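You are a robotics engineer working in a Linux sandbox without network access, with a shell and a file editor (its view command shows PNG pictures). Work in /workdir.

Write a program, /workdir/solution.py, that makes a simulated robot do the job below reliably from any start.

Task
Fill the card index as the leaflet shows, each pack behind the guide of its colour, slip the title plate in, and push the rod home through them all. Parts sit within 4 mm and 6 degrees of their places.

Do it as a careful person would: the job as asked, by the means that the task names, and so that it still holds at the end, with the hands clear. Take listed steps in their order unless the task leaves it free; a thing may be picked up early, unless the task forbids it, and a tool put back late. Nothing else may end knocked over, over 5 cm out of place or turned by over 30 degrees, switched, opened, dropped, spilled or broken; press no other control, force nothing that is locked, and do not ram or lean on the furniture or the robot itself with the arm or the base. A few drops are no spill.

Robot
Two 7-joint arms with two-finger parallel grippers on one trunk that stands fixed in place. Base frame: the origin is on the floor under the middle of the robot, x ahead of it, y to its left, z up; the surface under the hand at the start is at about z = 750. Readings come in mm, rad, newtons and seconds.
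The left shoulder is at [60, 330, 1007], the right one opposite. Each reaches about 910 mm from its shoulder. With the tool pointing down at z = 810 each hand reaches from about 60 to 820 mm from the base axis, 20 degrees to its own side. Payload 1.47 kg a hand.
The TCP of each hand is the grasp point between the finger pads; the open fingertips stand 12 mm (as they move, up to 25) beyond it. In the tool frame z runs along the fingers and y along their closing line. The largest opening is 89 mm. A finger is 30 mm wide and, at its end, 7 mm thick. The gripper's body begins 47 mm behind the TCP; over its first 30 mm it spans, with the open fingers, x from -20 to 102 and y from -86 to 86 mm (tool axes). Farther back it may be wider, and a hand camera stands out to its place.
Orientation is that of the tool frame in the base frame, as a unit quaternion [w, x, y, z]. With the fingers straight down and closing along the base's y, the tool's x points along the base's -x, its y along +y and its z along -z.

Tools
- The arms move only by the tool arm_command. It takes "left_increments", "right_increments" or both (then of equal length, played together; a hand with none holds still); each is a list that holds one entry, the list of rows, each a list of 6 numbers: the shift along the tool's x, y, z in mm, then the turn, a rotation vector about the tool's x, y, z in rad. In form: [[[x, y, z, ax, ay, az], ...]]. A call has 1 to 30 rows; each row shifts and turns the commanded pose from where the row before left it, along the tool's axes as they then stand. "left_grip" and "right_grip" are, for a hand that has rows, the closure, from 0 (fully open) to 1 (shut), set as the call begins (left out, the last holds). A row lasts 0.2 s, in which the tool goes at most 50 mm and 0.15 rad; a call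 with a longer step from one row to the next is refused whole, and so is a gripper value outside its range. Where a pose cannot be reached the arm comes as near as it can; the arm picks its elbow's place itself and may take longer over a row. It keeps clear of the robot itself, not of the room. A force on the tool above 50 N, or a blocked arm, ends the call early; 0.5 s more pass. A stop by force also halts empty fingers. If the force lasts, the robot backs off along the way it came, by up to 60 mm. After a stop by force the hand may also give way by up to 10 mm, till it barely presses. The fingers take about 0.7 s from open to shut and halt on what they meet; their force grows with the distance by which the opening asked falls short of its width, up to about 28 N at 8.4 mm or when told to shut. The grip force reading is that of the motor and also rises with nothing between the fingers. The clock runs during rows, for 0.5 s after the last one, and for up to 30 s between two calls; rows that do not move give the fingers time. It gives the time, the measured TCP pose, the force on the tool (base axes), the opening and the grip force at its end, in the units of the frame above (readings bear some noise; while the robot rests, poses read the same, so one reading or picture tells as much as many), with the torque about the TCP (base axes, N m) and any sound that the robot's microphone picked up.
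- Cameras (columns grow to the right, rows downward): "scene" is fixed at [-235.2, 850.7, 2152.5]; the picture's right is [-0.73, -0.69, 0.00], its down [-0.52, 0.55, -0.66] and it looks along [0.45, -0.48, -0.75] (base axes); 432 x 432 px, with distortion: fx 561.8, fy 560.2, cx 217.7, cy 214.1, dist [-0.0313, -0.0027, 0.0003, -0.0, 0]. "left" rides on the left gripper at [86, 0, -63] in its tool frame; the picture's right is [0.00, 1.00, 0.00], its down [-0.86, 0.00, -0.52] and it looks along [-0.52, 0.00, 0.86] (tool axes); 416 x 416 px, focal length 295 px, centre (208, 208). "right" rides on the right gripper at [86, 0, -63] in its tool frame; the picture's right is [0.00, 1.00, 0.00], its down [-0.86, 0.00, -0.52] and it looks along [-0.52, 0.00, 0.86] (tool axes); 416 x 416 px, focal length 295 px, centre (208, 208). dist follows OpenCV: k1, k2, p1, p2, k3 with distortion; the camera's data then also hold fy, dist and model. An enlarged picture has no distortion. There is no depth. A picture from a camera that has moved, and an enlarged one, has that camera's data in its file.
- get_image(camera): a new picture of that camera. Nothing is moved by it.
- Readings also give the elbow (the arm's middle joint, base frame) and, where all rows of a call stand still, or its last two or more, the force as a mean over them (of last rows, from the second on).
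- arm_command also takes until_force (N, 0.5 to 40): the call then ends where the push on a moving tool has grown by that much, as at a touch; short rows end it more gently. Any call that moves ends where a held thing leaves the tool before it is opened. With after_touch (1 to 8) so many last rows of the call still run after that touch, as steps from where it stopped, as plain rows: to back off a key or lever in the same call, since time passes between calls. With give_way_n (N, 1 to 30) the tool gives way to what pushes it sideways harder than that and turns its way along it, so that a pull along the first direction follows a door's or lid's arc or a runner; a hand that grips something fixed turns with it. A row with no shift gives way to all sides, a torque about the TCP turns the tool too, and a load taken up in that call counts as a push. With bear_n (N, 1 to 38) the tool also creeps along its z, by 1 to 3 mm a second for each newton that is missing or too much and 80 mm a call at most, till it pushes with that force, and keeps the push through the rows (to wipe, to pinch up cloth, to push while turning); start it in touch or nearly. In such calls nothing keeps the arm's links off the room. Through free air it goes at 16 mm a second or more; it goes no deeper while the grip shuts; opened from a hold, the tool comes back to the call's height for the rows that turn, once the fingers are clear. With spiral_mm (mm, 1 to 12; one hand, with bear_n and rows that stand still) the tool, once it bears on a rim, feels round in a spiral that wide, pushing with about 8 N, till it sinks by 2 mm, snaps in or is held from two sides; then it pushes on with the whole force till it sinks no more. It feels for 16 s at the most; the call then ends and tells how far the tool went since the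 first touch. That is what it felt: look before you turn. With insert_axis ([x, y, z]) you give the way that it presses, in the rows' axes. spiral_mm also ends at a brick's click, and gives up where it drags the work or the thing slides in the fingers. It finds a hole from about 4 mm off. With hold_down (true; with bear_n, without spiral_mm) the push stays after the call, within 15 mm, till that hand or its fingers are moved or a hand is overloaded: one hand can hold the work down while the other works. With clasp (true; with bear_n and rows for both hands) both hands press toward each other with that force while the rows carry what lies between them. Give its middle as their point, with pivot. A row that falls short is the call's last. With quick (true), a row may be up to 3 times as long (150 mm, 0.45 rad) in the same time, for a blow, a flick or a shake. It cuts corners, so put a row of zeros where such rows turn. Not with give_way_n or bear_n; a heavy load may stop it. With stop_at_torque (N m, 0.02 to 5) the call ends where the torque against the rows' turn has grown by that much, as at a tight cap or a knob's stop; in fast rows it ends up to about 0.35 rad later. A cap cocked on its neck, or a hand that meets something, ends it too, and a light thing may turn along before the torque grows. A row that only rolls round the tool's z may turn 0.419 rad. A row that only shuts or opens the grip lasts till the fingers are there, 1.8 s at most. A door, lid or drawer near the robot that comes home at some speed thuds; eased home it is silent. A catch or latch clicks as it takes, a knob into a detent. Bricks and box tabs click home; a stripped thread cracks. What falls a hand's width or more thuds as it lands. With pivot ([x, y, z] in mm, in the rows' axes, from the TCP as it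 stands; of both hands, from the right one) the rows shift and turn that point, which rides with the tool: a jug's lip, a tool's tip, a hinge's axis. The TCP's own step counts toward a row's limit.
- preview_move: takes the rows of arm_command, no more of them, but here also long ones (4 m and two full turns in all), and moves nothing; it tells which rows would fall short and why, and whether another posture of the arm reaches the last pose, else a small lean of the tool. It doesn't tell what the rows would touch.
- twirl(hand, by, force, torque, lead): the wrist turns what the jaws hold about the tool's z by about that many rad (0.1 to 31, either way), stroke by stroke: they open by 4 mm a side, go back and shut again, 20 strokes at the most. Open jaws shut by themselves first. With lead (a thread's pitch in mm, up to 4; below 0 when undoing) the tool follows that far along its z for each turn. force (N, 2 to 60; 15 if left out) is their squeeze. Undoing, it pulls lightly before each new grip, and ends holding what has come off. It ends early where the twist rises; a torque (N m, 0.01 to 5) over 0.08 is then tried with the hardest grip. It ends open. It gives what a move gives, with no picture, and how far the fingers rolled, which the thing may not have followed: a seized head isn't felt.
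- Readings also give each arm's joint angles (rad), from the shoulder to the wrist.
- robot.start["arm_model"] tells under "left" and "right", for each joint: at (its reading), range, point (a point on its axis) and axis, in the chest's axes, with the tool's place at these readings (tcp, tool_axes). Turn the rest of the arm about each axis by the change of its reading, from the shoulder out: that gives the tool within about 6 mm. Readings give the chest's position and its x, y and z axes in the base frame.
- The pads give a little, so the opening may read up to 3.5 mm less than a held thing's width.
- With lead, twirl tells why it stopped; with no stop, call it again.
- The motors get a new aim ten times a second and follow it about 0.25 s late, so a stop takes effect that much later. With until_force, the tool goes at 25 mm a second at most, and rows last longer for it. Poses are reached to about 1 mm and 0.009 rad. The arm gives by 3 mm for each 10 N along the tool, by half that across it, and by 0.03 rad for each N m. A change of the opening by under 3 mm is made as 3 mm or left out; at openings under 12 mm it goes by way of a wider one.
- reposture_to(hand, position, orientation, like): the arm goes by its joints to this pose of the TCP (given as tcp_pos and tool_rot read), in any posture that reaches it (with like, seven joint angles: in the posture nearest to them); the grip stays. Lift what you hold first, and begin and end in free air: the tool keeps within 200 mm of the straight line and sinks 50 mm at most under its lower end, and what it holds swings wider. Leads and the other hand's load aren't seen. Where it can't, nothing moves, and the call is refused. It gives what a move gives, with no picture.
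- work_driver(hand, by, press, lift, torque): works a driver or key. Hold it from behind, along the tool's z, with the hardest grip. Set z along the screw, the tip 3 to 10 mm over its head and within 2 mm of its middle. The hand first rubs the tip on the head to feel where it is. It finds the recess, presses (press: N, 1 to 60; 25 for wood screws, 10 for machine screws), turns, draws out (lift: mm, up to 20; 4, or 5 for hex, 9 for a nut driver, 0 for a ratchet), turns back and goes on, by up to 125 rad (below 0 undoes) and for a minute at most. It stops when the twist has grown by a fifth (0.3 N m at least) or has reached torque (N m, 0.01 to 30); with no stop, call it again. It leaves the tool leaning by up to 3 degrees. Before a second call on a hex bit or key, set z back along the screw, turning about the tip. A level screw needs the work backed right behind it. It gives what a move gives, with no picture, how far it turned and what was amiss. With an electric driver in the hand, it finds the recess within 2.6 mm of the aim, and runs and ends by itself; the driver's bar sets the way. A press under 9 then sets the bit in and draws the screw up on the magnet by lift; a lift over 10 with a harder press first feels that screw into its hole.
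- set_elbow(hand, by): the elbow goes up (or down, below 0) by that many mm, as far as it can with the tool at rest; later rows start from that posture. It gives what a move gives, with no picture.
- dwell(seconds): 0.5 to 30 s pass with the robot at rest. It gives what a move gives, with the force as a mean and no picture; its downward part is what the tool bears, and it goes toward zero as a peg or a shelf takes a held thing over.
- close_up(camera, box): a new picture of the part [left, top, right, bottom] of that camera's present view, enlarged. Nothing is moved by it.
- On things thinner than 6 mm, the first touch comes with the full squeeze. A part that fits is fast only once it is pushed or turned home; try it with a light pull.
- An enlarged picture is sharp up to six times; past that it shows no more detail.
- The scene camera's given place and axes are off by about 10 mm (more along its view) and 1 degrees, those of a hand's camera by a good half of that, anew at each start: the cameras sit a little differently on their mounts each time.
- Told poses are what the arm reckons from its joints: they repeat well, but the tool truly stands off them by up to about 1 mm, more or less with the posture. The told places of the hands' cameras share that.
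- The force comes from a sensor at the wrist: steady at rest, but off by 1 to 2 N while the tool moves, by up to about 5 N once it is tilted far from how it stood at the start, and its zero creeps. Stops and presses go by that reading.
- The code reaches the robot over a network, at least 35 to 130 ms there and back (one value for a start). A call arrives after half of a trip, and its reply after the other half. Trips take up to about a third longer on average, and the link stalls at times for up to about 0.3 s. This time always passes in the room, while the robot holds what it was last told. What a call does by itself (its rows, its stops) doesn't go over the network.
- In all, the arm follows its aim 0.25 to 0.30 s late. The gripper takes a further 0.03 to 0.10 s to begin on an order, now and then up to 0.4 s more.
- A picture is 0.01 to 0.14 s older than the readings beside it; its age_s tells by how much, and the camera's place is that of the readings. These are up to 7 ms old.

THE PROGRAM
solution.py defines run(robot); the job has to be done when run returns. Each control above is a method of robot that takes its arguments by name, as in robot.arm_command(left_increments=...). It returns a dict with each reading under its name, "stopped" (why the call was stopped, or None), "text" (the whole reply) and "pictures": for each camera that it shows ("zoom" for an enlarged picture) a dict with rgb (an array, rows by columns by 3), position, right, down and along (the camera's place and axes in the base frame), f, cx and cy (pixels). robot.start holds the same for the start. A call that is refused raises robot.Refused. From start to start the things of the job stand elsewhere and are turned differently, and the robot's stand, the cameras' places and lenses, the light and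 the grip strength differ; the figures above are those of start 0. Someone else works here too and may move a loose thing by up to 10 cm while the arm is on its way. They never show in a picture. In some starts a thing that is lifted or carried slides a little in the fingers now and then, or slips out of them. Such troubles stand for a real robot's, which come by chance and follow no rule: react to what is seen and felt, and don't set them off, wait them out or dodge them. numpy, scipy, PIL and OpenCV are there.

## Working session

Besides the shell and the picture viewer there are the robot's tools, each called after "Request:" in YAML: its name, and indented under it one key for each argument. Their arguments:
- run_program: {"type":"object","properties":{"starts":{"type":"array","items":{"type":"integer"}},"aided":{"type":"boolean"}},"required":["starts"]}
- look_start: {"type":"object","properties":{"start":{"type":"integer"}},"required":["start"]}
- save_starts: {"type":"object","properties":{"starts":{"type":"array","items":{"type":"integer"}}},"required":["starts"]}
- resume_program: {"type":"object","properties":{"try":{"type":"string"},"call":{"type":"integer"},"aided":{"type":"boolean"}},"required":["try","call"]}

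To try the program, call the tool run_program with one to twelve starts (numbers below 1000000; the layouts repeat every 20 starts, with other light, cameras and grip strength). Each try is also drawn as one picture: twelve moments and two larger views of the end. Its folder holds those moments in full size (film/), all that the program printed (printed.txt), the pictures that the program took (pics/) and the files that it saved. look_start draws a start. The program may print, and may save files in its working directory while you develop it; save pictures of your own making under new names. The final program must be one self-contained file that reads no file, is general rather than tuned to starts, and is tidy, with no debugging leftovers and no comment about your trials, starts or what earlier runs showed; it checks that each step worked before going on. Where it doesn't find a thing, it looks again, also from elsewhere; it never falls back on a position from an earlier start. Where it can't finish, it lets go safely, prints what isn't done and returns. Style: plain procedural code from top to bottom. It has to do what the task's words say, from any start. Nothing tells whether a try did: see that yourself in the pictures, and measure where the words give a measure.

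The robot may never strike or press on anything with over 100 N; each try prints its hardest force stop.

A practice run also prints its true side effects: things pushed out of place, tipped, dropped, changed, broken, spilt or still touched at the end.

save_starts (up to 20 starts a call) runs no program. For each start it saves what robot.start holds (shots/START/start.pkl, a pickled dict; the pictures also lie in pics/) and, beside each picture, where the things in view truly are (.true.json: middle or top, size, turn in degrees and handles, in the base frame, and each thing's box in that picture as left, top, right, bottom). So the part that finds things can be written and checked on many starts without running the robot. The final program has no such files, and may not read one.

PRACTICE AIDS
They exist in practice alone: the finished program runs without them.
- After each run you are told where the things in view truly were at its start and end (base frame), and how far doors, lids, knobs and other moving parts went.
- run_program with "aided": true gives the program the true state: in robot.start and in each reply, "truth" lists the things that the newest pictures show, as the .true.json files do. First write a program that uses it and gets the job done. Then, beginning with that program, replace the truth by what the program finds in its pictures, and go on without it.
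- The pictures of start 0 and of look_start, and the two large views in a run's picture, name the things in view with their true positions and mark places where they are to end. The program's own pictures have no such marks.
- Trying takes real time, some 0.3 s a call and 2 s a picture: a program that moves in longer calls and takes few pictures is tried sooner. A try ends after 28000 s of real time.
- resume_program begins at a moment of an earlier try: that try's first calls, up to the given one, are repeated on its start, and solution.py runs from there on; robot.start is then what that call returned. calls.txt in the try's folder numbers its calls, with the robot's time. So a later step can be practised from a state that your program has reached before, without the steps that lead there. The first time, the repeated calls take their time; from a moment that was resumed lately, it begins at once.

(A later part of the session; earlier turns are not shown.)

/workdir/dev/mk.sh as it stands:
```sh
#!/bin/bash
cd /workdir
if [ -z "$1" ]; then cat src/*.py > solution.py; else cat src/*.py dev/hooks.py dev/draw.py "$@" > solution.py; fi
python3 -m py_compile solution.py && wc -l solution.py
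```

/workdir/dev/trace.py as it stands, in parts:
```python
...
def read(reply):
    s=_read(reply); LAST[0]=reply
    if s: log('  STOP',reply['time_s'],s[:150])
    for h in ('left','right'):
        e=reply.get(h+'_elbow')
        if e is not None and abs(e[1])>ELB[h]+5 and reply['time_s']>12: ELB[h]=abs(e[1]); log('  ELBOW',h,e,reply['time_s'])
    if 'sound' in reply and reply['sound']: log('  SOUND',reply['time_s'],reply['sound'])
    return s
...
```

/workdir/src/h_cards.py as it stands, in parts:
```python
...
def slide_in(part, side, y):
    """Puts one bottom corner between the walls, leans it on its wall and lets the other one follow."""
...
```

```bash
cd /workdir && cat src/g_case.py src/h_cards.py src/i_rod.py src/j_run.py
```

```text
# ---------------------------------------------------------------- turning the case to face the robot

def outline(item):
    """Points along the edge of a thing's footprint."""
    a, b, d, c = corners(item)[::2, :2]
    return np.vstack([np.linspace(p, q, 24) for p, q in ((a, b), (b, c), (c, d), (d, a))])


def clearance(places, points, half_width, y0, y1):
    """For each (x, y, yaw) of the case: the gap between the points and a rectangle in its frame."""
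    offsets = (points @ (1, 1j) - (places[:, :2] @ (1, 1j))[:, None]) * np.exp(-1j * np.radians(places[:, 2:]))
    dx, dy = abs(offsets.real) - half_width, abs(offsets.imag - (y0 + y1) / 2) - (y1 - y0) / 2
    return (np.hypot(np.maximum(dx, 0), np.maximum(dy, 0)) + np.minimum(np.maximum(dx, dy), 0)).min(1)


def work_place():
    """A pose for the case between the stands, with room in front for the rod."""
    stands = np.vstack([outline(rack), outline(sorter)])
    everything = np.vstack([stands, outline(stop), outline(rod), outline(cradle)])
    nearest = max(min(rack.local[0, 3], sorter.local[0, 3]) - 95, 380)
    places = np.array([(x, y, yaw) for x in nearest + np.arange(0, 51, 10)
                       for y in np.arange(-160, 161, 8) for yaw in np.arange(-110, -69, 5)], float)
    room = np.minimum(clearance(places, everything, 62, -6, 214), clearance(places, stands, 25, -260, 0))
    merit = np.minimum(room, 45) - 0.3 * abs(places[:, 2] + 90) - 0.05 * abs(places[:, 1]) - 0.02 * places[:, 0]
    if room[merit.argmax()] < 8:
        raise Trouble('there is no room to turn the case')
    x, y, yaw = places[merit.argmax()]
    return pose((x, y, TABLE), turn(Z, yaw))


def case_route(start, goal, angle):
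    """Poses of the case: up over the other things, across, round its middle, and down."""
    middle = np.array([0, 104, 0])
    a, b = apply(start, middle), apply(goal, middle)
    turning = [(b + CARRY * Z, part) for part in np.linspace(0, angle, int(abs(angle) / 30) + 2)]
    stages = [(a, 0), (a + CARRY * Z, 0), *turning, (b + 8 * Z, angle)]
    return [pose(place, turn(Z, yaw_of(start) + part)) @ pose(-middle) for place, part in stages]


def case_grip(goal):
    """The arm, its hold on a side wall, and the way round, that turn the case most easily."""
    start, options = upright(case.local), []
    short = wrap(yaw_of(goal) - yaw_of(start))
    angles = short, short - 360 * np.sign(short)
    for arm, wall, heading, lean, angle in product((LEFT, RIGHT), (54.5, -54.5), (90, 270), (0, -15), angles):
        grip = pose((wall, 103.6, 54), pointing(heading, lean))
        x, y, _ = (start @ grip)[:3, 3]
        options.append((np.hypot(x - 60, y - 330 * arm.side) + x + 2 * abs(angle) + 5 * abs(lean), arm, grip, angle))
    for _, arm, grip, angle in sorted(options, key=lambda option: option[0]):
        postures = [posture(arm, T @ grip) for T in case_route(start, goal, angle)]
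        if all(joints is not None for joints in postures) and abs(np.diff(postures, axis=0)).max() < 1.5:
            return arm, grip, angle
    raise Trouble('the case is out of reach')


def turn_case():
    """Sets the empty case down with its front toward the robot."""
    if case.base is not None:
        let_go(case.base)
        locate(case)
    goal = work_place()
    arm, grip, angle = case_grip(goal)
    rest(arm.other)
    swing(arm, shifted(case.local @ grip, 200 * Z))
    set_jaws(arm, 36)
    for height in (130, 55):
        move(arm, shifted(upright(case.local) @ grip, height * Z))
        track(look(arm))
    start = upright(case.local)
    grasp(arm, case, start @ grip, grip, 32, 13.6)
    move(arm, *[T @ grip for T in case_route(start, goal, angle)[1:]], pace=20)
    glide(arm, goal @ grip, pace=2, until_force=7)
    set_jaws(arm, 36)
    put(case, goal)
    rise(arm)
    track(look(arm))
    rest(arm)


# ---------------------------------------------------------------- filing the cards

def watch_pose(arm, part):
    """Where the free hand's camera, between the arms, sees the part face on and leaves the other hand room."""
    target = apply(case.local, (0, 40, 70))
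    distance = 345 + max(60 - part.seat[1, 3], 0) + 15 * part.tries
    return aimed(arm, target, pointing(np.degrees(np.arctan2(target[1], 280)), 23), distance)


def stand_by(arm):
    goal = pose((case.local[0, 3] - 150, 100 * arm.side, 1080), pointing(10 * arm.side, 15))
    distance, angle = apart(arm.tool, goal)
    if distance > 5:
        (move if distance < 250 and angle < 45 else swing)(arm, goal)
    if arm.opening < 80:
        set_jaws(arm, 89)


def fetch(part):
    """Takes a standing part by its faces."""
    T, pinch = where(part), apply(part.grip, FINGERTIP * Z)
    arm = LEFT if T[1, 3] > case.local[1, 3] else RIGHT
    swing(arm, shifted(T @ part.grip, 140 * Z))
    stand_by(arm.other)
    set_jaws(arm, part.thickness + 14)
    for height in (80, 24):
        move(arm, shifted(upright(T, pinch) @ part.grip, height * Z))
        T, share = fit([look(arm)], part.shape, T, spread(3.5, 2, 0.5, 0.5, 0.3, 1), scenery(part))
        if share < 0.42:
            locate(part.base or part)
            raise Trouble(f'the {part.name} was not where it had stood')
    grasp(arm, part, upright(T, pinch) @ part.grip, part.grip, 14, part.thickness)


def inspect(part, slack):
    """Measures the case and the held part with both cameras."""
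    arm = part.base
    own = look(arm)
    track(own)
    other = look_on(arm.other, np.vstack([corners(case), corners(part)]))
    T, share = fit([own, other], part.shape, where(part), slack, scenery(part))
    if share < 0.42:
        raise Trouble(f'the {part.name} is not seen in the fingers')
    put(part, T, arm)


def over_seat(part, height, x=0.0, y=0.0, roll=0.0):
    """The tool pose that holds the part over its place, with its foot at this height in the case."""
    T = pose((x, part.seat[1, 3] + y, height), turn(Y, roll))
    return upright(case.local) @ T @ inverse(part.local)


def slide_in(part, side, y):
    """Puts one bottom corner between the walls, leans it on its wall and lets the other one follow."""
    arm, rim = part.base, 76.0 if part is plate else 51.6
    roll = side * np.degrees(3 / bounds(part.shape)[1, 0])
    shy = -2.5 if part is plate or part is stop else 0.0
    high = max(rim + 14, 94 if part is plate else 0)
    if glide(arm, over_seat(part, high, -side, shy, roll), pace=5, until_force=5):
        return False
    inspect(part, spread(1.5, 0.7, 1.5, 0.3, 1, 0.3))
    settle(arm, over_seat(part, high - 3, -1.3 * side, y + shy, roll), part.local[:3, 3])
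    tips = apply(inverse(case.local) @ over_seat(part, 0), FINGERTIP * Z)[2]
    release = max(part.lowest - tips, part.seat[2, 3] + 0.7)
    path = [over_seat(part, rim + 5, -1.3 * side, y + shy, roll), over_seat(part, rim - 0.5, -1.3 * side, y, roll),
            over_seat(part, rim - 0.5, side, y, roll), over_seat(part, rim - 6, side, y, roll / 2),
            over_seat(part, max(rim - 14, release))]
    return not (glide(arm, *path, pace=2, until_force=5) or glide(arm, over_seat(part, release), pace=4, until_force=7))


def insert(part):
    """Carries the held part to its slot, lowers it in as far as the fingers can go and lets it settle."""
    arm = part.base
    for side, y in ((1, 0), (-1, 0), (1, 0.9), (-1, -0.9)):
        stand_by(arm.other)
        lift = max(TABLE + CARRY - corners(part)[:, 2].min(), 25)
        move(arm, shifted(arm.aim, 25 * Z), pace=8)
        move(arm, shifted(arm.aim, (lift - 25) * Z), over_seat(part, CARRY), pace=28)
        move(arm.other, watch_pose(arm.other, part))
        inspect(part, spread(4, 1, 4, 0.5, 3, 0.5))
        move(arm, over_seat(part, 108), pace=10)
        if slide_in(part, side, y):
            set_jaws(arm, part.thickness + 9)
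            part.base, part.local = case, part.seat
            return
        if arm.opening < 1:
            raise Trouble(f'the {part.name} slipped from the fingers')
    raise Trouble(f'the {part.name} does not go into its slot')


def standing_proud(part, watcher):
    """How far the part stands above its seat."""
    view = look_on(watcher, np.vstack([corners(case), corners(part)]))
    T, share = fit([view], part.shape, case.local @ part.seat, spread(1, 0.3, 7, 0.3, 2, 0.2), scenery(part))
    if share < 0.4:
        raise Trouble(f'the {part.name} is not seen in its slot')
    return apply(inverse(case.local @ part.seat) @ T, bounds(part.shape) * (1, 0, 0))[:, 2].max()


def press_down(arm, part):
    top = upright(case.local) @ part.seat @ pose((0, -3 if part is plate else 0, 11)) @ part.grip
    set_jaws(arm, 0)
    move(arm, shifted(top, 50 * Z))
    glide(arm, top, pace=4, until_force=8)


def file_card(part):
    part.tries += 1
    if in_hand(part) and part.base.opening < 1:
        seek(part)
    if part.base is not case:
        if not in_hand(part):
            fetch(part)
        insert(part)
    arm = part.arm
    for _ in range(3):
        move(arm, shifted(arm.aim, 30 * Z), pace=15)
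        rise(arm)
        if standing_proud(part, arm.other) < 3:
            stand_by(arm.other)
            move(arm, pose((450, 280 * arm.side, 1100), arm.aim[:3, :3]))
            return
        press_down(arm, part)
    raise Trouble(f'the {part.name} does not sink to its seat')


# ---------------------------------------------------------------- the rod

HOLE = 20.0
ROD_TIP = 117.5
ROD_HOME = 212.5
ROD_GRIP = pose((0, -44, 0))


def rod_at(depth, height=0.0):
    """The rod's pose in line with the holes, its tip this far into the case."""
    return upright(case.local) @ pose((0, depth - ROD_TIP, HOLE + height))


def fetch_rod(arm):
    T = where(rod)
    for tilt in (0, 10, 20, 30):
        grip = ROD_GRIP @ pose(axes=turn(Y, -tilt) @ pointing(90)) @ pose((7 - FINGERTIP) * Z)
        if posture(arm, shifted(T @ grip, 25 * X)) is not None:
            break
    rest(arm.other)
    swing(arm, shifted(T @ grip, 190 * Z))
    set_jaws(arm, 17)
    for height in (170, 55):
        move(arm, shifted(upright(T) @ grip, height * Z))
        T, share = fit([look(arm)], ROD, T, spread(3, 3, 0.5, 0.2, 0.01, 1))
        if share < 0.42:
            locate(cradle)
            raise Trouble('the rod was not where it had lain')
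    grasp(arm, rod, upright(T) @ grip, grip, 18, 4.9)


def side_view(arm, lean):
    target = apply(case.local, (0, -15, HOLE))
    move(arm, aimed(arm, target, pointing(yaw_of(case.local), lean), 340))
    return look_on(arm, apply(case.local, [(0, -200, HOLE), (60, 130, 0), (-60, 130, 90)]))


def bring_rod(arm):
    """Turns the held rod, knob toward the robot, and brings its tip before the front hole."""
    move(arm, shifted(arm.aim, 20 * Z), pace=8)
    move(arm, shifted(arm.aim, (TABLE + CARRY + 15 - where(rod)[2, 3]) * Z), pace=25)
    first = yaw_of(where(rod))
    last = first + (yaw_of(case.local) - first + 20) % 360 - 20
    turning = [pose((440, -230, TABLE + CARRY + 15), turn(Z, yaw)) @ inverse(ROD_GRIP)
               for yaw in np.linspace(first, last, 6) if last - first > 45]
    move(arm, *[T @ inverse(rod.local) for T in (*turning, rod_at(-25, 115), rod_at(-25, 40))], pace=28)
    if glide(arm, rod_at(-16) @ inverse(rod.local), pace=5, until_force=5):
        raise Trouble('the rod met something before the case')


def enter_rod(arm):
    """Lines the rod up by views from the side and from above, and feeds it in as far as the fingers can go."""
    away = pose((450, case.local[1, 3] + 300, 1080), pointing(-90))
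    swing(arm.other, away)
    for attempt in range(5):
        views = [side_view(arm.other, lean) for lean in (-10, 24)]
        move(arm.other, away)
        T, share = fit(views, ROD, where(rod), spread(1.5, 3, 3, 2, 0.01, 0.5), scenery(rod))
        if share < 0.45:
            raise Trouble('the rod is not seen in the fingers')
        put(rod, T, arm)
        move(arm, rod_at(-14) @ inverse(rod.local), rod_at(-8) @ inverse(rod.local), pace=5)
        if attempt > 0:
            if not glide(arm, rod_at(128) @ inverse(rod.local), pace=3, until_force=3):
                break
            move(arm, rod_at(-12) @ inverse(rod.local), pace=4)
    else:
        raise Trouble('the rod does not go through the holes')
    set_jaws(arm, 20)
    put(rod, rod_at(128), case)
    move(arm, shifted(arm.aim, 40 * Z), pace=20)


def pusher(depth, height=0.0):
    """The tool pose whose shut fingers touch the knob of a rod that is in by this depth."""
    return rod_at(depth, height) @ pose((0, -ROD_TIP - 15, FINGERTIP - 11), pointing(90))


def push_rod(arm):
    """Pushes on the knob till the collar is seen to bear on the case."""
    set_jaws(arm, 0)
    for beyond in (1.5, 2.5, 4):
        behind = rod.local[1, 3] + ROD_TIP - 12
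        move(arm, pusher(behind, 40))
        if glide(arm, pusher(behind), pace=5, until_force=5):
            raise Trouble('the fingers met something behind the rod')
        glide(arm, pusher(ROD_HOME + beyond), pace=3, until_force=1 + beyond)
        reached = apply(inverse(case.local) @ arm.tool, -15 * X)[1] + 2 * ROD_TIP
        move(arm, pusher(reached - 15), pusher(reached - 90, 40), pace=20)
        put(rod, rod_at(min(reached, ROD_HOME)), case)
        away = arm.other.aim
        view = side_view(arm.other, 30)
        move(arm.other, away)
        T, share = fit([view], ROD, where(rod), spread(1, 3, 1, 0.2, 0.01, 0.2), scenery(rod))
        if share > 0.45:
            put(rod, T, case)
            if rod.local[1, 3] + ROD_TIP > ROD_HOME - 1.2:
                return
    raise Trouble('the rod does not go home')


def thread_rod():
    arm = RIGHT
    if in_hand(rod) and arm.opening < 1:
        seek(rod)
    if rod.base is not case:
        if not in_hand(rod):
            fetch_rod(arm)
        bring_rod(arm)
        enter_rod(arm)
    push_rod(arm)


# ---------------------------------------------------------------- the job

def persist(robot, step, *parts):
    """Does a step, and begins it again after trouble; tells whether it was done."""
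    for _ in range(5):
        try:
            step(*parts)
            return True
        except (Trouble, robot.Refused) as trouble:
            print(f'Trouble: {trouble}')
    return False


def clear_away():
    for arm in (RIGHT, LEFT):
        let_go(arm)
    for arm in (LEFT, RIGHT):
        rest(arm)


def run(robot):
    connect(robot)
    steps = [('finding the parts', survey), ('turning the case', turn_case),
             *[(part.name, file_card, part) for part in CARDS], ('rod', thread_rod)]
    while steps and persist(robot, *steps[0][1:]):
        steps.pop(0)
    persist(robot, clear_away)
    print('Not done: ' + ', '.join(step[0] for step in steps) if steps else 'The card index is filled.')
```

```bash
cd /workdir && cat dev/trace.py dev/proto.py dev/hooks.py | head -150; for r in 023_start60 023_start68 023_start70 023_start71; do echo "#### $r"; ls runs/$r | grep -v '^f[0-9]' | tr '\n' ' '; echo; cat runs/$r/printed.txt | head; grep -E 'STOP|SHORT|ELBOW|TROUBLE' runs/$r/log.txt | head -20; done
```

```text
_fit=fit; COUNT=[0]; DRAW=True
def name_of(shape):
    n=[t.name for t in THINGS if t.shape is shape]
    return (n[0] if len(n)==1 else 'pack') if n else 'group'
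_bm=best_match
def best_match(item,views,slack):
    r=_bm(item,views,slack); log('  match',item.name,round(r[1],2),pv(r[0])); return r
def fit(views,shape,guess,slack,others=()):
    T,q=_fit(views,shape,guess,slack,others)
    if name_of(shape)=='group': return T,q
    COUNT[0]+=1
    log(f'  fit {COUNT[0]:03d} {name_of(shape)}',''.join(v.arm.name[0] for v in views),round(q,2),'d',dv(guess,T),'at',pv(T))
    if DRAW and len(views)<3 and name_of(shape)!='group': Image.fromarray(np.hstack([draw(v,[(shape,T)],others,text=f'{COUNT[0]} {q:.2f}') for v in views])).save(f'f{COUNT[0]:03d}.jpg',quality=88)
    return T,q
ELB={'left':400,'right':400}
_read=read; LAST=[None]
def read(reply):
    s=_read(reply); LAST[0]=reply
    if s: log('  STOP',reply['time_s'],s[:150])
    for h in ('left','right'):
        e=reply.get(h+'_elbow')
        if e is not None and abs(e[1])>ELB[h]+5 and reply['time_s']>12: ELB[h]=abs(e[1]); log('  ELBOW',h,e,reply['time_s'])
    if 'sound' in reply and reply['sound']: log('  SOUND',reply['time_s'],reply['sound'])
    return s
_glide=glide
def glide(arm,*goals,**o):
    s=_glide(arm,*goals,**o)
    if 'until_force' in o or s: log('  glide',LAST[0]['time_s'],arm.name,o,'miss',dv(goals[-1],arm.tool),'F',arm.force,'w',arm.opening,bool(s))
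    if s=='out of reach': log('  SHORT',arm.name,pv(arm.tool),'goal',pv(goals[-1]),'other',pv(arm.other.tool),[l for l in LAST[0]['text'].split('\n') if not l.startswith(('left_','right_','chest','time'))][:3],'J',LEFT.joints,RIGHT.joints)
    return s
_jaws=set_jaws
def set_jaws(arm,opening):
    _jaws(arm,opening); log('  jaws',LAST[0]['time_s'],arm.name,opening,arm.opening,LAST[0][arm.name+'_gripper_force'],'F',arm.force)
_settle=settle
def settle(arm,goal,tip=(0,0,0)):
    t=LAST[0]['time_s']; _settle(arm,goal,tip); log('  settle',arm.name,round(LAST[0]['time_s']-t,1),(apply(arm.tool,tip)-apply(goal,tip)).round(2),round(apart(arm.tool,goal)[1],2),'F',arm.force,'w',arm.opening,'j3',arm.joints[2])
_look=look; VIEWS=[]
def look(arm,at=None):
    v=_look(arm,at); VIEWS.append(v); return v
def slim(v): return dict(rgb=v.rgb.astype('u1'),f=v.f,cx=v.centre[0]+.5,cy=v.centre[1]+.5,eye=v.eye,tool=v.tool,hand=v.arm.name,hands=[(s.blocks,T) for s,T in v.hands])
class Counted:
    def __init__(s,r,start=None,n=0): s.r=r; s.start=start or r.start; s.n=n; s.Refused=r.Refused
    def __getattr__(s,k):
        def call(**a):
            s.n+=1; return getattr(s.r,k)(**a)
        return call
def checkpoint(tag):
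    R=LEFT.robot
    pickle.dump(dict(n=R.n,start=R.start,things={t.name:(t.base and t.base.name,t.local,None) for t in THINGS},arms={a.name:(a.mount,a.aim,a.tool,a.opening,a.joints,a.force,getattr(a,'cast',None)) for a in (LEFT,RIGHT)}),open(f'cp{R.n}.pkl','wb'))
    log('==',tag,'call',R.n,'t',LAST[0]['time_s'])
def restore(robot,path):
    d=pickle.load(open(path,'rb')); connect(Counted(robot,d['start'],d['n']))
    by={t.name:t for t in THINGS+[LEFT,RIGHT]}
    for k,(b,l,g) in d['things'].items(): by[k].base,by[k].local=by.get(b),l
    for k,v in d['arms'].items():
        a=by[k]; a.mount,a.aim,a.tool,a.opening,a.joints,a.force,a.cast=v
_persist=persist; _run=run
def persist(robot,step,*parts):
    if LAST[0]['time_s']>0: checkpoint(parts[0].name if parts else step.__name__)
    def logged(*p):
        try: step(*p)
        except Exception as e: log('TROUBLE',LAST[0]['time_s'],'call',LEFT.robot.n,e); raise
    return _persist(robot,logged,*parts)
def run(robot):
    try: _run(Counted(robot))
    finally: pickle.dump([slim(v) for v in VIEWS],open('views.pkl','wb'))

RESUME=None
def resume(robot,path,steps):
    restore(robot,path); read(robot.start)
    for s in steps:
        if not persist(LEFT.robot,*s): break
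    pickle.dump([slim(v) for v in VIEWS],open('views.pkl','wb'))


# ---- dev hooks
import pickle, time
from PIL import Image
np.set_printoptions(precision=2,suppress=True,linewidth=200)
def truth_pose(t):
    T=pose([*t['centre'][:2],t['foot_top_z'][0]],turn(Z,t['yaw']))
    if t['name']=='index case': T=T@pose([0,-104,0])
    if t['name']=='brass rod': T[2,3]=t['centre'][2]
    return T
LOG=open('log.txt','w')
def log(*a): print(*a,file=LOG,flush=True)
#### 023_start60
calls.txt cp100.pkl cp134.pkl cp186.pkl cp224.pkl cp260.pkl cp298.pkl cp335.pkl cp374.pkl cp414.pkl cp43.pkl cp453.pkl cp490.pkl cp527.pkl cp564.pkl cp598.pkl cp64.pkl cp647.pkl film film.png log.txt pics printed.txt solution.py views.pkl 
Trouble: the right hand did not get there (stopped in row 5 (right hand): the held thing left the tool; the commanded pose is now the measured one)
The card index is filled.
  STOP 119.9 stopped in row 5 (left hand): the force on the tool changed by as much as was asked; the commanded pose now lies on the row's line, as far along as th
  STOP 249.9 stopped in row 5 (right hand): the held thing left the tool; the commanded pose is now the measured one
TROUBLE 249.9 call 148 the right hand did not get there (stopped in row 5 (right hand): the held thing left the tool; the commanded pose is now the measured one)
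  STOP 1074.9 stopped in row 4 (right hand): the force on the tool changed by as much as was asked; the commanded pose now lies on the row's line, as far along as t
#### 023_start68
calls.txt cp105.pkl cp142.pkl cp179.pkl cp215.pkl cp252.pkl cp289.pkl cp328.pkl cp365.pkl cp403.pkl cp43.pkl cp440.pkl cp477.pkl cp513.pkl cp549.pkl cp621.pkl cp65.pkl cp670.pkl film film.png log.txt pics printed.txt solution.py views.pkl 
The card index is filled.
  STOP 942.3 stopped in row 9 (right hand): the force on the tool changed by as much as was asked; the commanded pose now lies on the row's line, as far along as t
  STOP 968.2 stopped in row 9 (right hand): the force on the tool changed by as much as was asked; the commanded pose now lies on the row's line, as far along as t
  STOP 1096.7 stopped in row 4 (right hand): the force on the tool changed by as much as was asked; the commanded pose now lies on the row's line, as far along as t
#### 023_start70
calls.txt cp134.pkl cp170.pkl cp206.pkl cp244.pkl cp280.pkl cp318.pkl cp354.pkl cp390.pkl cp428.pkl cp43.pkl cp464.pkl cp500.pkl cp553.pkl cp587.pkl cp63.pkl cp636.pkl cp99.pkl film film.png log.txt pics printed.txt solution.py views.pkl 
The card index is filled.
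  STOP 851.1 stopped in row 15 (right hand): the force on the tool changed by as much as was asked; the commanded pose now lies on the row's line, as far along as 
  STOP 1029.1 stopped in row 4 (right hand): the force on the tool changed by as much as was asked; the commanded pose now lies on the row's line, as far along as t
#### 023_start71
calls.txt cp100.pkl cp135.pkl cp173.pkl cp210.pkl cp248.pkl cp285.pkl cp321.pkl cp357.pkl cp394.pkl cp43.pkl cp432.pkl cp469.pkl cp505.pkl cp542.pkl cp592.pkl cp64.pkl cp641.pkl film film.png log.txt pics printed.txt solution.py views.pkl 
The card index is filled.
  STOP 880.4 stopped in row 11 (right hand): the force on the tool changed by as much as was asked; the commanded pose now lies on the row's line, as far along as 
  STOP 1005.6 stopped in row 4 (right hand): the force on the tool changed by as much as was asked; the commanded pose now lies on the row's line, as far along as t
```

View /workdir/start0/pics/000_scene.png

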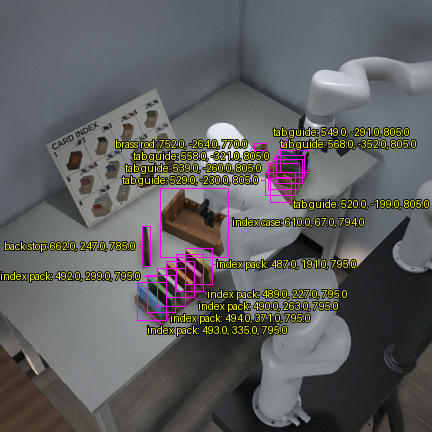

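```bash
cd /workdir && ls v dev pics | head -100; sed -n '/== title plate/,/== thread_rod/p' runs/023_start71/log.txt | cut -c1-220; echo; sed -n '/== grey guide/,/== title/p' runs/023_start68/log.txt | cut -c1-220
```

```text
dev:
base.py
casecams.pkl
collect.py
collect2.py
draw.py
ed.py
exp1.py
exp2.py
fitgeo.py
hooks.py
lib.py
mk.sh
mont.py
plan.py
proto.py
rect.py
rs.sh
show.py
t1.py
t10.py
t11.py
t12.py
t13.py
t14.py
t2.py
t3.py
t4.py
t5.py
t6.py
t7.py
t8.py
t9.py
trace.py

pics:

v:
a.png
b.png
rect.png
scenes0.png
scenes1.png
== title plate call 542 t 849.5
  jaws 852.9 right 16.4 16.7 0.1 F [-0.8  1.2  0.7]
  fit 142 title plate r 0.54 d [ 0.86 -0.44 -0.02  0.25  0.   -0.15] at [467.   -54.35 757.98   0.25   0.     3.62]
  fit 143 title plate r 0.75 d [-0.63  0.29  0.02 -0.04 -0.   -0.2 ] at [466.35 -54.1  758.     0.21   0.     3.42]
  settle right 1.1 [ 0.34 -0.15 -0.1 ] 0.44 F [-0.8  1.1  1. ] w 16.7 j3 0.147
  glide 860.4 right {'pace': 3, 'until_force': 4} miss [ 0.53  0.22  0.   -0.    0.11 -0.13] F [-0.7  1.5  0.6] w 16.7 False
  jaws 861.6 right 0 2.4 22.8 F [-0.5  1.4  0.8]
  fit 144 case r 0.72 d [ 0.19 -0.01  0.25 -0.07  0.02  0.06] at [377.22  78.38 751.15  -0.07   0.02 -90.38]
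  fit 145 case l 0.7 d [-0.08  1.08 -1.43 -0.11  0.06 -0.63] at [378.3   78.45 749.73  -0.18   0.07 -91.01]
  fit 146 title plate rl 0.6 d [ 0.83 -0.36  2.06 -0.18  0.12 -0.25] at [375.5   77.72 872.86  -0.34   0.28 -90.41]
  glide 874.1 right {'pace': 5, 'until_force': 5} miss [ 0.32 -0.11 -0.3   0.2   0.02  0.09] F [-0.8  1.5  0.5] w 2.4 False
  fit 147 case r 0.7 d [-0.24 -0.01  0.02 -0.02 -0.09 -0.03] at [377.21  78.62 751.17  -0.02  -0.09 -90.41]
  fit 148 case l 0.71 d [ 0.22  1.29 -1.49  0.16  0.17 -0.64] at [378.49  78.39 749.68   0.13   0.08 -91.04]
  fit 149 title plate rl 0.6 d [-0.54  0.12 -0.11 -0.1  -0.14 -0.03] at [373.34  79.59 845.36   0.09   5.57 -90.5 ]
  settle right 1.3 [-0.18  0.44  0.19] 0.21 F [-0.8  1.4  0.5] w 2.4 j3 0.199
  STOP 880.4 stopped in row 11 (right hand): the force on the tool changed by as much as was asked; the commanded pose now lies on the row's line, as far along as 
  glide 880.4 right {'pace': 2, 'until_force': 5} miss [  3.9    1.6  -16.84   0.04  -5.33   0.2 ] F [-1.1  1.4  0.6] w 2.4 True
  fit 150 case r 0.71 d [-0.01 -0.29  0.32 -0.06  0.14 -0.1 ] at [376.92  78.63 751.49  -0.06   0.14 -90.5 ]
  fit 151 case l 0.7 d [ 0.41  1.43 -1.91 -0.11 -0.04 -0.57] at [378.35  78.22 749.58  -0.17   0.1  -91.07]
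  fit 152 title plate rl 0.59 d [ 0.7  -0.11  0.06 -0.11 -0.44 -0.16] at [374.89  78.1  871.5   -0.23  -0.14 -90.75]
  glide 891.3 right {'pace': 5, 'until_force': 5} miss [-0.55  0.05 -0.07  0.23  0.   -0.04] F [-0.9  0.8  0.6] w 2.4 False
  fit 153 case r 0.8 d [-0.36  0.12  0.41 -0.07  0.09 -0.03] at [377.04  78.99 751.9   -0.07   0.09 -90.53]
  fit 154 case l 0.69 d [ 0.94  1.44 -1.96  0.05  0.03 -0.55] at [378.47  78.04 749.94  -0.02   0.12 -91.08]
  fit 155 title plate rl 0.6 d [-0.44 -0.07  0.3  -0.02  0.68  0.05] at [372.8   78.69 845.87   0.2   -5.05 -90.41]
  settle right 1.2 [-0.25  0.42  0.04] 0.14 F [-1.1  0.9  0.5] w 2.4 j3 0.192
  glide 900.2 right {'pace': 2, 'until_force': 5} miss [-0.15 -0.01  0.2   0.08 -0.22 -0.06] F [-1.3  1.3  0.8] w 2.4 False
  glide 901.2 right {'pace': 4, 'until_force': 7} miss [-0.15 -0.01  0.2   0.08 -0.22 -0.06] F [-1.   1.2  0.8] w 2.4 False
  jaws 902.5 right 11.4 11.9 0.1 F [-1.1  1.3  0.8]
  fit 156 case l 0.74 d [ 0.3   1.56 -2.19 -0.04 -0.01 -0.71] at [378.6   78.68 749.71  -0.1    0.08 -91.24]
  fit 157 title plate l 0.64 d [ 0.09 -0.02 -0.77  0.03 -0.25  0.02] at [375.37  78.84 800.13  -0.03  -0.16 -90.51]
== thread_rod call 592 t 911.3

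== grey guide call 513 t 802.9
  jaws 811.0 left 89 88.7 0.0 F [ 0.5 -0.4  0.1]
  jaws 812.8 right 16.4 16.8 0.1 F [ 0.3 -0.2  0.1]
  fit 132 grey guide r 0.8 d [ 2.42 -2.13 -0.04  0.02  0.03 -0.29] at [ 335.69 -281.71  757.96    0.02    0.03  -15.97]
  fit 133 grey guide r 0.79 d [ 0.01  0.44 -0.04  0.15  0.    0.  ] at [ 335.82 -281.29  757.92    0.17    0.03  -15.97]
  settle right 1.5 [-0.07 -0.17  0.06] 0.51 F [ 0.2 -0.4  0. ] w 16.8 j3 0.023
  glide 821.8 right {'pace': 3, 'until_force': 4} miss [-0.17 -0.07  0.34  0.27  0.31 -0.23] F [ 0.2 -0.1  0.3] w 16.8 False
  jaws 823.2 right 0 2.4 24.3 F [ 0.6 -0.3  0.3]
  fit 134 case r 0.64 d [ 0.11 -1.43  0.6  -0.08 -0.04  0.  ] at [377.84   6.14 750.8   -0.08  -0.04 -90.45]
  fit 135 case l 0.86 d [ 0.59  1.18 -0.71  0.05 -0.06 -0.05] at [379.01   5.54 750.09  -0.04  -0.11 -90.49]
  fit 136 grey guide rl 0.8 d [-0.33  0.42  0.77  0.73  0.44 -0.18] at [400.36   5.88 870.43   0.97   0.36 -90.5 ]
  glide 838.3 right {'pace': 5, 'until_force': 5} miss [-0.33  0.2   0.34 -0.25  0.24  0.41] F [ 0.2 -0.4  0.4] w 2.4 False
  fit 137 case r 0.67 d [-0.32  0.61  0.2  -0.01  0.01 -0.01] at [378.45   6.45 751.    -0.01   0.01 -90.45]
  fit 138 case l 0.85 d [ 0.81  0.67 -0.93 -0.05 -0.04 -0.02] at [379.12   5.64 750.06  -0.05  -0.03 -90.47]
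  fit 139 grey guide rl 0.78 d [-0.12  0.02 -0.01  0.02  0.06 -0.03] at [396.73   7.1  816.31  -0.25   3.09 -90.88]
  settle right 1.6 [-0.19 -0.2   0.51] 0.33 F [ 0.3 -0.5  0.1] w 2.4 j3 0.717
  glide 847.5 right {'pace': 2, 'until_force': 5} miss [ 0.08  0.28 -0.5  -0.14 -0.09 -0.09] F [ 0.2 -0.4  0.2] w 2.4 False
  glide 850.1 right {'pace': 4, 'until_force': 7} miss [-0.02 -0.13 -0.3  -0.3  -0.09 -0.09] F [ 0.1 -0.6  0. ] w 2.4 False
  jaws 851.5 right 11.4 12.1 0.1 F [ 0.3 -0.1  0.3]
  fit 140 case l 0.87 d [ 0.85  0.6  -0.84 -0.1  -0.03 -0.  ] at [379.04   5.6  750.15  -0.11  -0.02 -90.46]
  fit 141 grey guide l 0.73 d [-0.7  -0.   -0.63 -0.01 -0.02 -0.03] at [398.25   6.99 758.36  -0.02  -0.02 -90.48]
== title plate call 549 t 861.1
```

```bash
cd /workdir && sed -n '/== title plate/,/== thread_rod/p' runs/023_start68/log.txt | cut -c1-200; echo; sed -n '/== grey guide/,/== title/p' runs/023_start70/log.txt | cut -c1-200; cat dev/show.py dev/mont.py
```

```text
== title plate call 549 t 861.1
  jaws 864.4 right 16.4 16.8 0.1 F [ 0.2 -0.4  0.7]
  fit 142 title plate r 0.79 d [ 1.06 -1.65  0.01 -0.1   0.01 -0.26] at [ 377.77 -126.84  758.01   -0.1     0.01  -15.95]
  fit 143 title plate r 0.79 d [ 0.23  0.23 -0.01  0.1   0.   -0.07] at [ 378.05 -126.68  758.     -0.01    0.01  -16.02]
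  settle right 6.9 [ 0.45 -0.08 -0.  ] 0.22 F [-0.1 -0.3  0.3] w 16.8 j3 0.024
  glide 878.9 right {'pace': 3, 'until_force': 4} miss [ 0.54 -0.44 -0.4   0.11 -0.02 -0.28] F [ 0.3 -0.5  0.5] w 16.8 False
  jaws 880.3 right 0 2.4 24.4 F [ 0.1 -0.5  0.4]
  fit 144 case r 0.79 d [ 0.54 -0.13  0.42 -0.    0.03  0.02] at [378.31   5.92 751.42  -0.     0.03 -90.43]
  fit 145 case l 0.88 d [-0.08  0.64 -1.22 -0.12  0.02  0.04] at [378.95   5.99 750.2   -0.13   0.05 -90.39]
  fit 146 title plate rl 0.74 d [ 0.66 -0.32  0.8   0.38  0.26 -0.05] at [376.3    5.52 870.8    0.63   0.02 -90.37]
  glide 894.0 right {'pace': 5, 'until_force': 5} miss [ 0.49 -0.35 -0.31 -0.03 -0.13  0.45] F [ 0.1 -0.2  0.7] w 2.4 False
  fit 147 case r 0.78 d [-0.12 -0.05 -0.04 -0.06  0.05 -0.01] at [378.26   6.03 751.38  -0.06   0.05 -90.44]
  fit 148 case l 0.88 d [ 0.16  0.74 -1.23 -0.08 -0.04  0.04] at [379.     5.87 750.15  -0.13   0.01 -90.4 ]
  fit 149 title plate rl 0.77 d [-0.39  0.05  0.09  0.05  0.23  0.02] at [374.39   7.02 845.92  -0.01   6.08 -90.7 ]
  settle right 12.9 [ 0.25  0.31 -0.5 ] 0.26 F [ 0.  -0.1  0.1] w 2.4 j3 0.265
  STOP 942.3 stopped in row 9 (right hand): the force on the tool changed by as much as was asked; the commanded pose now lies on the row's line, as far along as t
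  glide 942.3 right {'pace': 2, 'until_force': 5} miss [  3.91   1.62 -16.48   0.17  -5.59  -0.19] F [ 0.1 -0.4  0.9] w 2.4 True
  fit 150 case r 0.84 d [ 0.4   0.31  0.2  -0.02  0.01  0.08] at [378.56   5.63 751.58  -0.02   0.01 -90.36]
  fit 151 case l 0.87 d [-0.44  0.42 -1.47 -0.08  0.02  0.  ] at [378.99   6.07 750.11  -0.1    0.02 -90.36]
  fit 152 title plate rl 0.73 d [ 0.56  0.1   0.23  0.13 -0.22 -0.04] at [376.7    5.46 871.42  -0.01   0.02 -90.71]
  glide 955.4 right {'pace': 5, 'until_force': 5} miss [-0.7  -0.02  0.02 -0.15 -0.08 -0.01] F [ 0.  -0.2  0.7] w 2.4 False
  fit 153 case r 0.83 d [-0.68 -0.   -0.02 -0.   -0.01 -0.11] at [378.56   6.32 751.56  -0.    -0.01 -90.48]
  fit 154 case l 0.87 d [ 0.29  0.56 -1.62 -0.06  0.03  0.1 ] at [379.12   6.02 749.94  -0.06   0.02 -90.37]
  fit 155 title plate rl 0.79 d [-0.43 -0.07  0.09 -0.01 -0.04 -0.02] at [374.28   5.67 845.43  -0.16  -5.69 -90.46]
  settle right 7.0 [ 0.12  0.42 -0.34] 0.16 F [ 0.2 -0.1  0.5] w 2.4 j3 0.291
  STOP 968.2 stopped in row 9 (right hand): the force on the tool changed by as much as was asked; the commanded pose now lies on the row's line, as far along as t
  glide 968.2 right {'pace': 2, 'until_force': 5} miss [ -3.69   1.49 -16.85  -0.16   5.69   0.05] F [ 0.  -0.5  0.7] w 2.4 True
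  fit 156 case r 0.79 d [ 0.31  0.02  0.07 -0.    0.08  0.06] at [378.58   6.01 751.63  -0.     0.08 -90.42]
  fit 157 case l 0.88 d [-0.02  0.26 -1.6  -0.15  0.03 -0.02] at [378.84   6.02 750.03  -0.15   0.11 -90.43]
  fit 158 title plate rl 0.79 d [ 0.22  0.04  0.02 -0.01  0.19 -0.  ] at [377.02   6.46 871.12   0.13   0.17 -90.42]
  glide 981.2 right {'pace': 5, 'until_force': 5} miss [ 0.48 -0.26  0.2   0.43  0.04  0.01] F [-0.1 -0.5  0. ] w 2.4 False
  fit 159 case r 0.82 d [ 0.18  0.05 -0.02 -0.04  0.07 -0.08] at [378.63   5.83 751.62  -0.04   0.07 -90.5 ]
  fit 160 case l 0.88 d [-0.18  0.2  -1.56  0.01  0.04  0.09] at [378.83   6.01 750.06  -0.03   0.11 -90.41]
  fit 161 title plate rl 0.76 d [-0.34  0.    0.04 -0.   -0.03  0.03] at [374.83   7.07 845.56   0.44   5.66 -90.31]
  settle right 1.6 [-0.33  0.42  0.14] 0.34 F [ 0.2 -0.3  0. ] w 2.4 j3 0.269
  glide 991.2 right {'pace': 2, 'until_force': 5} miss [-0.13  0.42  0.05 -0.11 -0.07 -0.11] F [ 0.5 -0.4  0. ] w 2.4 False
  glide 992.4 right {'pace': 4, 'until_force': 7} miss [-0.02  0.42 -0.18 -0.11 -0.07 -0.11] F [ 0.4 -0.3  0. ] w 2.4 False
  jaws 993.8 right 11.4 12.1 0.0 F [ 0.4 -0.6  0.3]
  fit 162 case l 0.89 d [ 0.17  0.31 -1.63 -0.08  0.03  0.17] at [378.93   5.65 749.99  -0.12   0.1  -90.33]
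  fit 163 title plate l 0.84 d [-0.53 -0.01 -0.31 -0.    0.06 -0.01] at [376.95   6.31 800.31  -0.04   0.12 -90.51]
== thread_rod call 621 t 1003.2

== grey guide call 500 t 810.7
  jaws 817.2 left 89 88.8 0.0 F [0.1 0.7 0. ]
  jaws 818.9 right 16.4 17.2 0.1 F [ 0.1  0.1 -0.2]
  fit 132 grey guide r 0.7 d [ 1.48 -0.55 -0.01 -0.33  0.01 -0.1 ] at [ 602.85 -364.32  757.99   -0.33    0.01   34.54]
  fit 133 grey guide r 0.65 d [ 2.71 -0.15  0.01 -0.01  0.02  0.09] at [ 605.17 -362.91  758.     -0.35    0.03   34.62]
  settle right 1.2 [0.42 0.06 0.08] 0.27 F [-0.3  0.6 -0.5] w 17.2 j3 0.063
  glide 826.9 right {'pace': 3, 'until_force': 4} miss [-0.03  0.12  0.22  0.04  0.25 -0.07] F [-0.1  0.2 -0.5] w 17.2 False
  jaws 828.4 right 0 2.4 22.5 F [ 0.  -0.4  0. ]
  fit 134 case r 0.58 d [ 1.28  0.96 -0.27  0.08 -0.01  0.06] at [420.85  -0.81 750.41   0.08  -0.01 -90.7 ]
  fit 135 case l 0.8 d [-2.1  -0.37 -0.8  -0.06 -0.02 -0.  ] at [420.5    1.29 749.6    0.02  -0.02 -90.7 ]
  fit 136 grey guide rl 0.59 d [-2.35 -0.02  0.56 -0.21  0.16 -0.37] at [440.39   2.85 869.96  -0.37   0.16 -91.01]
  glide 843.8 right {'pace': 5, 'until_force': 5} miss [0.2  0.03 0.59 0.01 0.28 0.06] F [-0.1  0.1 -0.2] w 2.4 False
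  fit 137 case r 0.56 d [-0.25 -0.05 -0.1   0.19 -0.02 -0.08] at [420.8   -0.56 750.3    0.19  -0.02 -90.79]
  fit 138 case l 0.76 d [-1.9  -0.44 -0.6  -0.15  0.04  0.15] at [420.39   1.35 749.7    0.05   0.02 -90.64]
  fit 139 grey guide rl 0.55 d [-0.2  -0.51 -0.03 -0.13 -0.27 -0.24] at [440.2   -0.94 815.52  -0.13   2.56 -91.01]
  settle right 1.3 [-0.11 -0.39 -0.72] 0.23 F [-0.1  0.2  0.1] w 2.4 j3 0.333
  STOP 851.1 stopped in row 15 (right hand): the force on the tool changed by as much as was asked; the commanded pose now lies on the row's line, as far along as 
  glide 851.1 right {'pace': 2, 'until_force': 5} miss [  2.79  -0.37 -10.66   0.47  -1.51   0.23] F [-0.3  2.6  0.2] w 2.4 True
  fit 140 case r 0.59 d [ 2.31 -0.29 -0.42  0.1   0.01  0.49] at [420.48  -2.86 749.88   0.1    0.01 -90.3 ]
  fit 141 case l 0.8 d [-2.18  0.24 -0.23  0.03  0.04  0.29] at [420.73  -0.69 749.65   0.13   0.05 -90.01]
  fit 142 grey guide rl 0.66 d [-0.07  0.96  0.08  0.46  0.3   0.25] at [442.44  -0.74 869.67   0.53   0.59 -90.27]
  glide 863.9 right {'pace': 5, 'until_force': 5} miss [-0.53 -0.24  0.04 -0.02 -0.05 -0.03] F [-0.1 -0.1 -0.6] w 2.4 False
  fit 143 case r 0.59 d [-0.17 -0.13  0.32  0.15  0.    0.23] at [420.36  -2.7  750.2    0.15   0.   -90.06]
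  fit 144 case l 0.78 d [-1.99  0.31 -0.44 -0.04  0.04  0.05] at [420.67  -0.7  749.76   0.11   0.05 -90.02]
  fit 145 grey guide rl 0.6 d [ 0.16 -0.14 -0.28  0.07 -0.36 -0.08] at [440.36  -3.53 815.3    0.06  -3.58 -90.35]
  settle right 3.0 [-0.42  0.28 -0.25] 0.35 F [-0.2  0.  -0.3] w 2.4 j3 0.321
  glide 873.4 right {'pace': 2, 'until_force': 5} miss [ 0.2   0.59 -0.32  0.03  0.18  0.29] F [ 0.1 -0.1 -0.4] w 2.4 False
  glide 875.9 right {'pace': 4, 'until_force': 7} miss [-0.2   0.58  0.08  0.03  0.18  0.29] F [ 0.2  0.  -0.3] w 2.4 False
  jaws 877.1 right 11.4 12.0 0.1 F [-0.2  0.3 -0.1]
  fit 146 case l 0.79 d [-2.08  0.23 -0.36 -0.07  0.06  0.08] at [420.59  -0.62 749.84   0.08   0.06 -89.98]
  fit 147 grey guide l 0.6 d [ 0.06  0.02  1.29 -0.03 -0.11  0.  ] at [440.15  -2.78 759.55   0.12  -0.11 -90.06]
== title plate call 553 t 886.1
import sys,glob
from PIL import Image
run=sys.argv[1]; ims=[Image.open(f'/workdir/runs/{run}/f{int(n):03d}.jpg') if n.isdigit() else Image.open(sorted(glob.glob(f'/workdir/runs/{run}/film/*'))[int(n[1:]) if len(n)>1 else -1]).resize((624,624)) for n in sys.argv[2:]]
x=y=0; M=Image.new('RGB',(1872,624*4))
for im in ims:
    if x+im.size[0]>1872: x=0;y+=624
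    M.paste(im,(x,y)); x+=im.size[0]
M.crop((0,0,1872 if y else x,y+624)).save('/workdir/v/a.png')
import sys
from PIL import Image
def mont(files,out='v/a.png',size=600,cols=3):
    rows=(len(files)+cols-1)//cols
    M=Image.new('RGB',(size*min(cols,len(files)),size*rows))
    for i,f in enumerate(files):
        im=Image.open(f).convert('RGB'); s=size/max(im.size)
        M.paste(im.resize((int(im.size[0]*s),int(im.size[1]*s)),Image.LANCZOS),((i%cols)*size,(i//cols)*size))
    M.save(out)
if __name__=='__main__':
    mont(sys.argv[3:],size=int(sys.argv[1]),cols=int(sys.argv[2]))
```

```bash
cd /workdir && cat dev/ed.py && python3 - <<'E'
import re
p='src/h_cards.py'; s=open(p).read()
s=s.replace("""        if slide_in(part, side, y):""","""        if slide_in(part, side, y + 0.7 * (part is plate)):""")
open(p,'w').write(s)
E
dev/mk.sh dev/trace.py dev/proto.py
```

```text
import re
def sub(f,a,b,n=1):
    p='/workdir/'+f; s=open(p).read(); assert s.count(a)>=1,(f,a); assert n!=1 or s.count(a)==1,('multi',f,a); open(p,'w').write(s.replace(a,b))
def redef(f,name,new):
    """replace the top-level def `name` by new text"""
    p='/workdir/'+f; s=open(p).read()
    m=re.search(r'^def '+name+r'\(.*?(?=^\S|\Z)',s,re.S|re.M); assert m,(f,name)
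    m=re.search(r'^def '+name+r'\([^\n]*\n(?:(?:[ \t]+[^\n]*)?\n)*',s,re.M)
    old=m.group(0); tail=old[len(old.rstrip('\n')):]
    open(p,'w').write(s[:m.start()]+(new.strip('\n')+tail if new.strip() else '')+s[m.end():])
1252 solution.py
```

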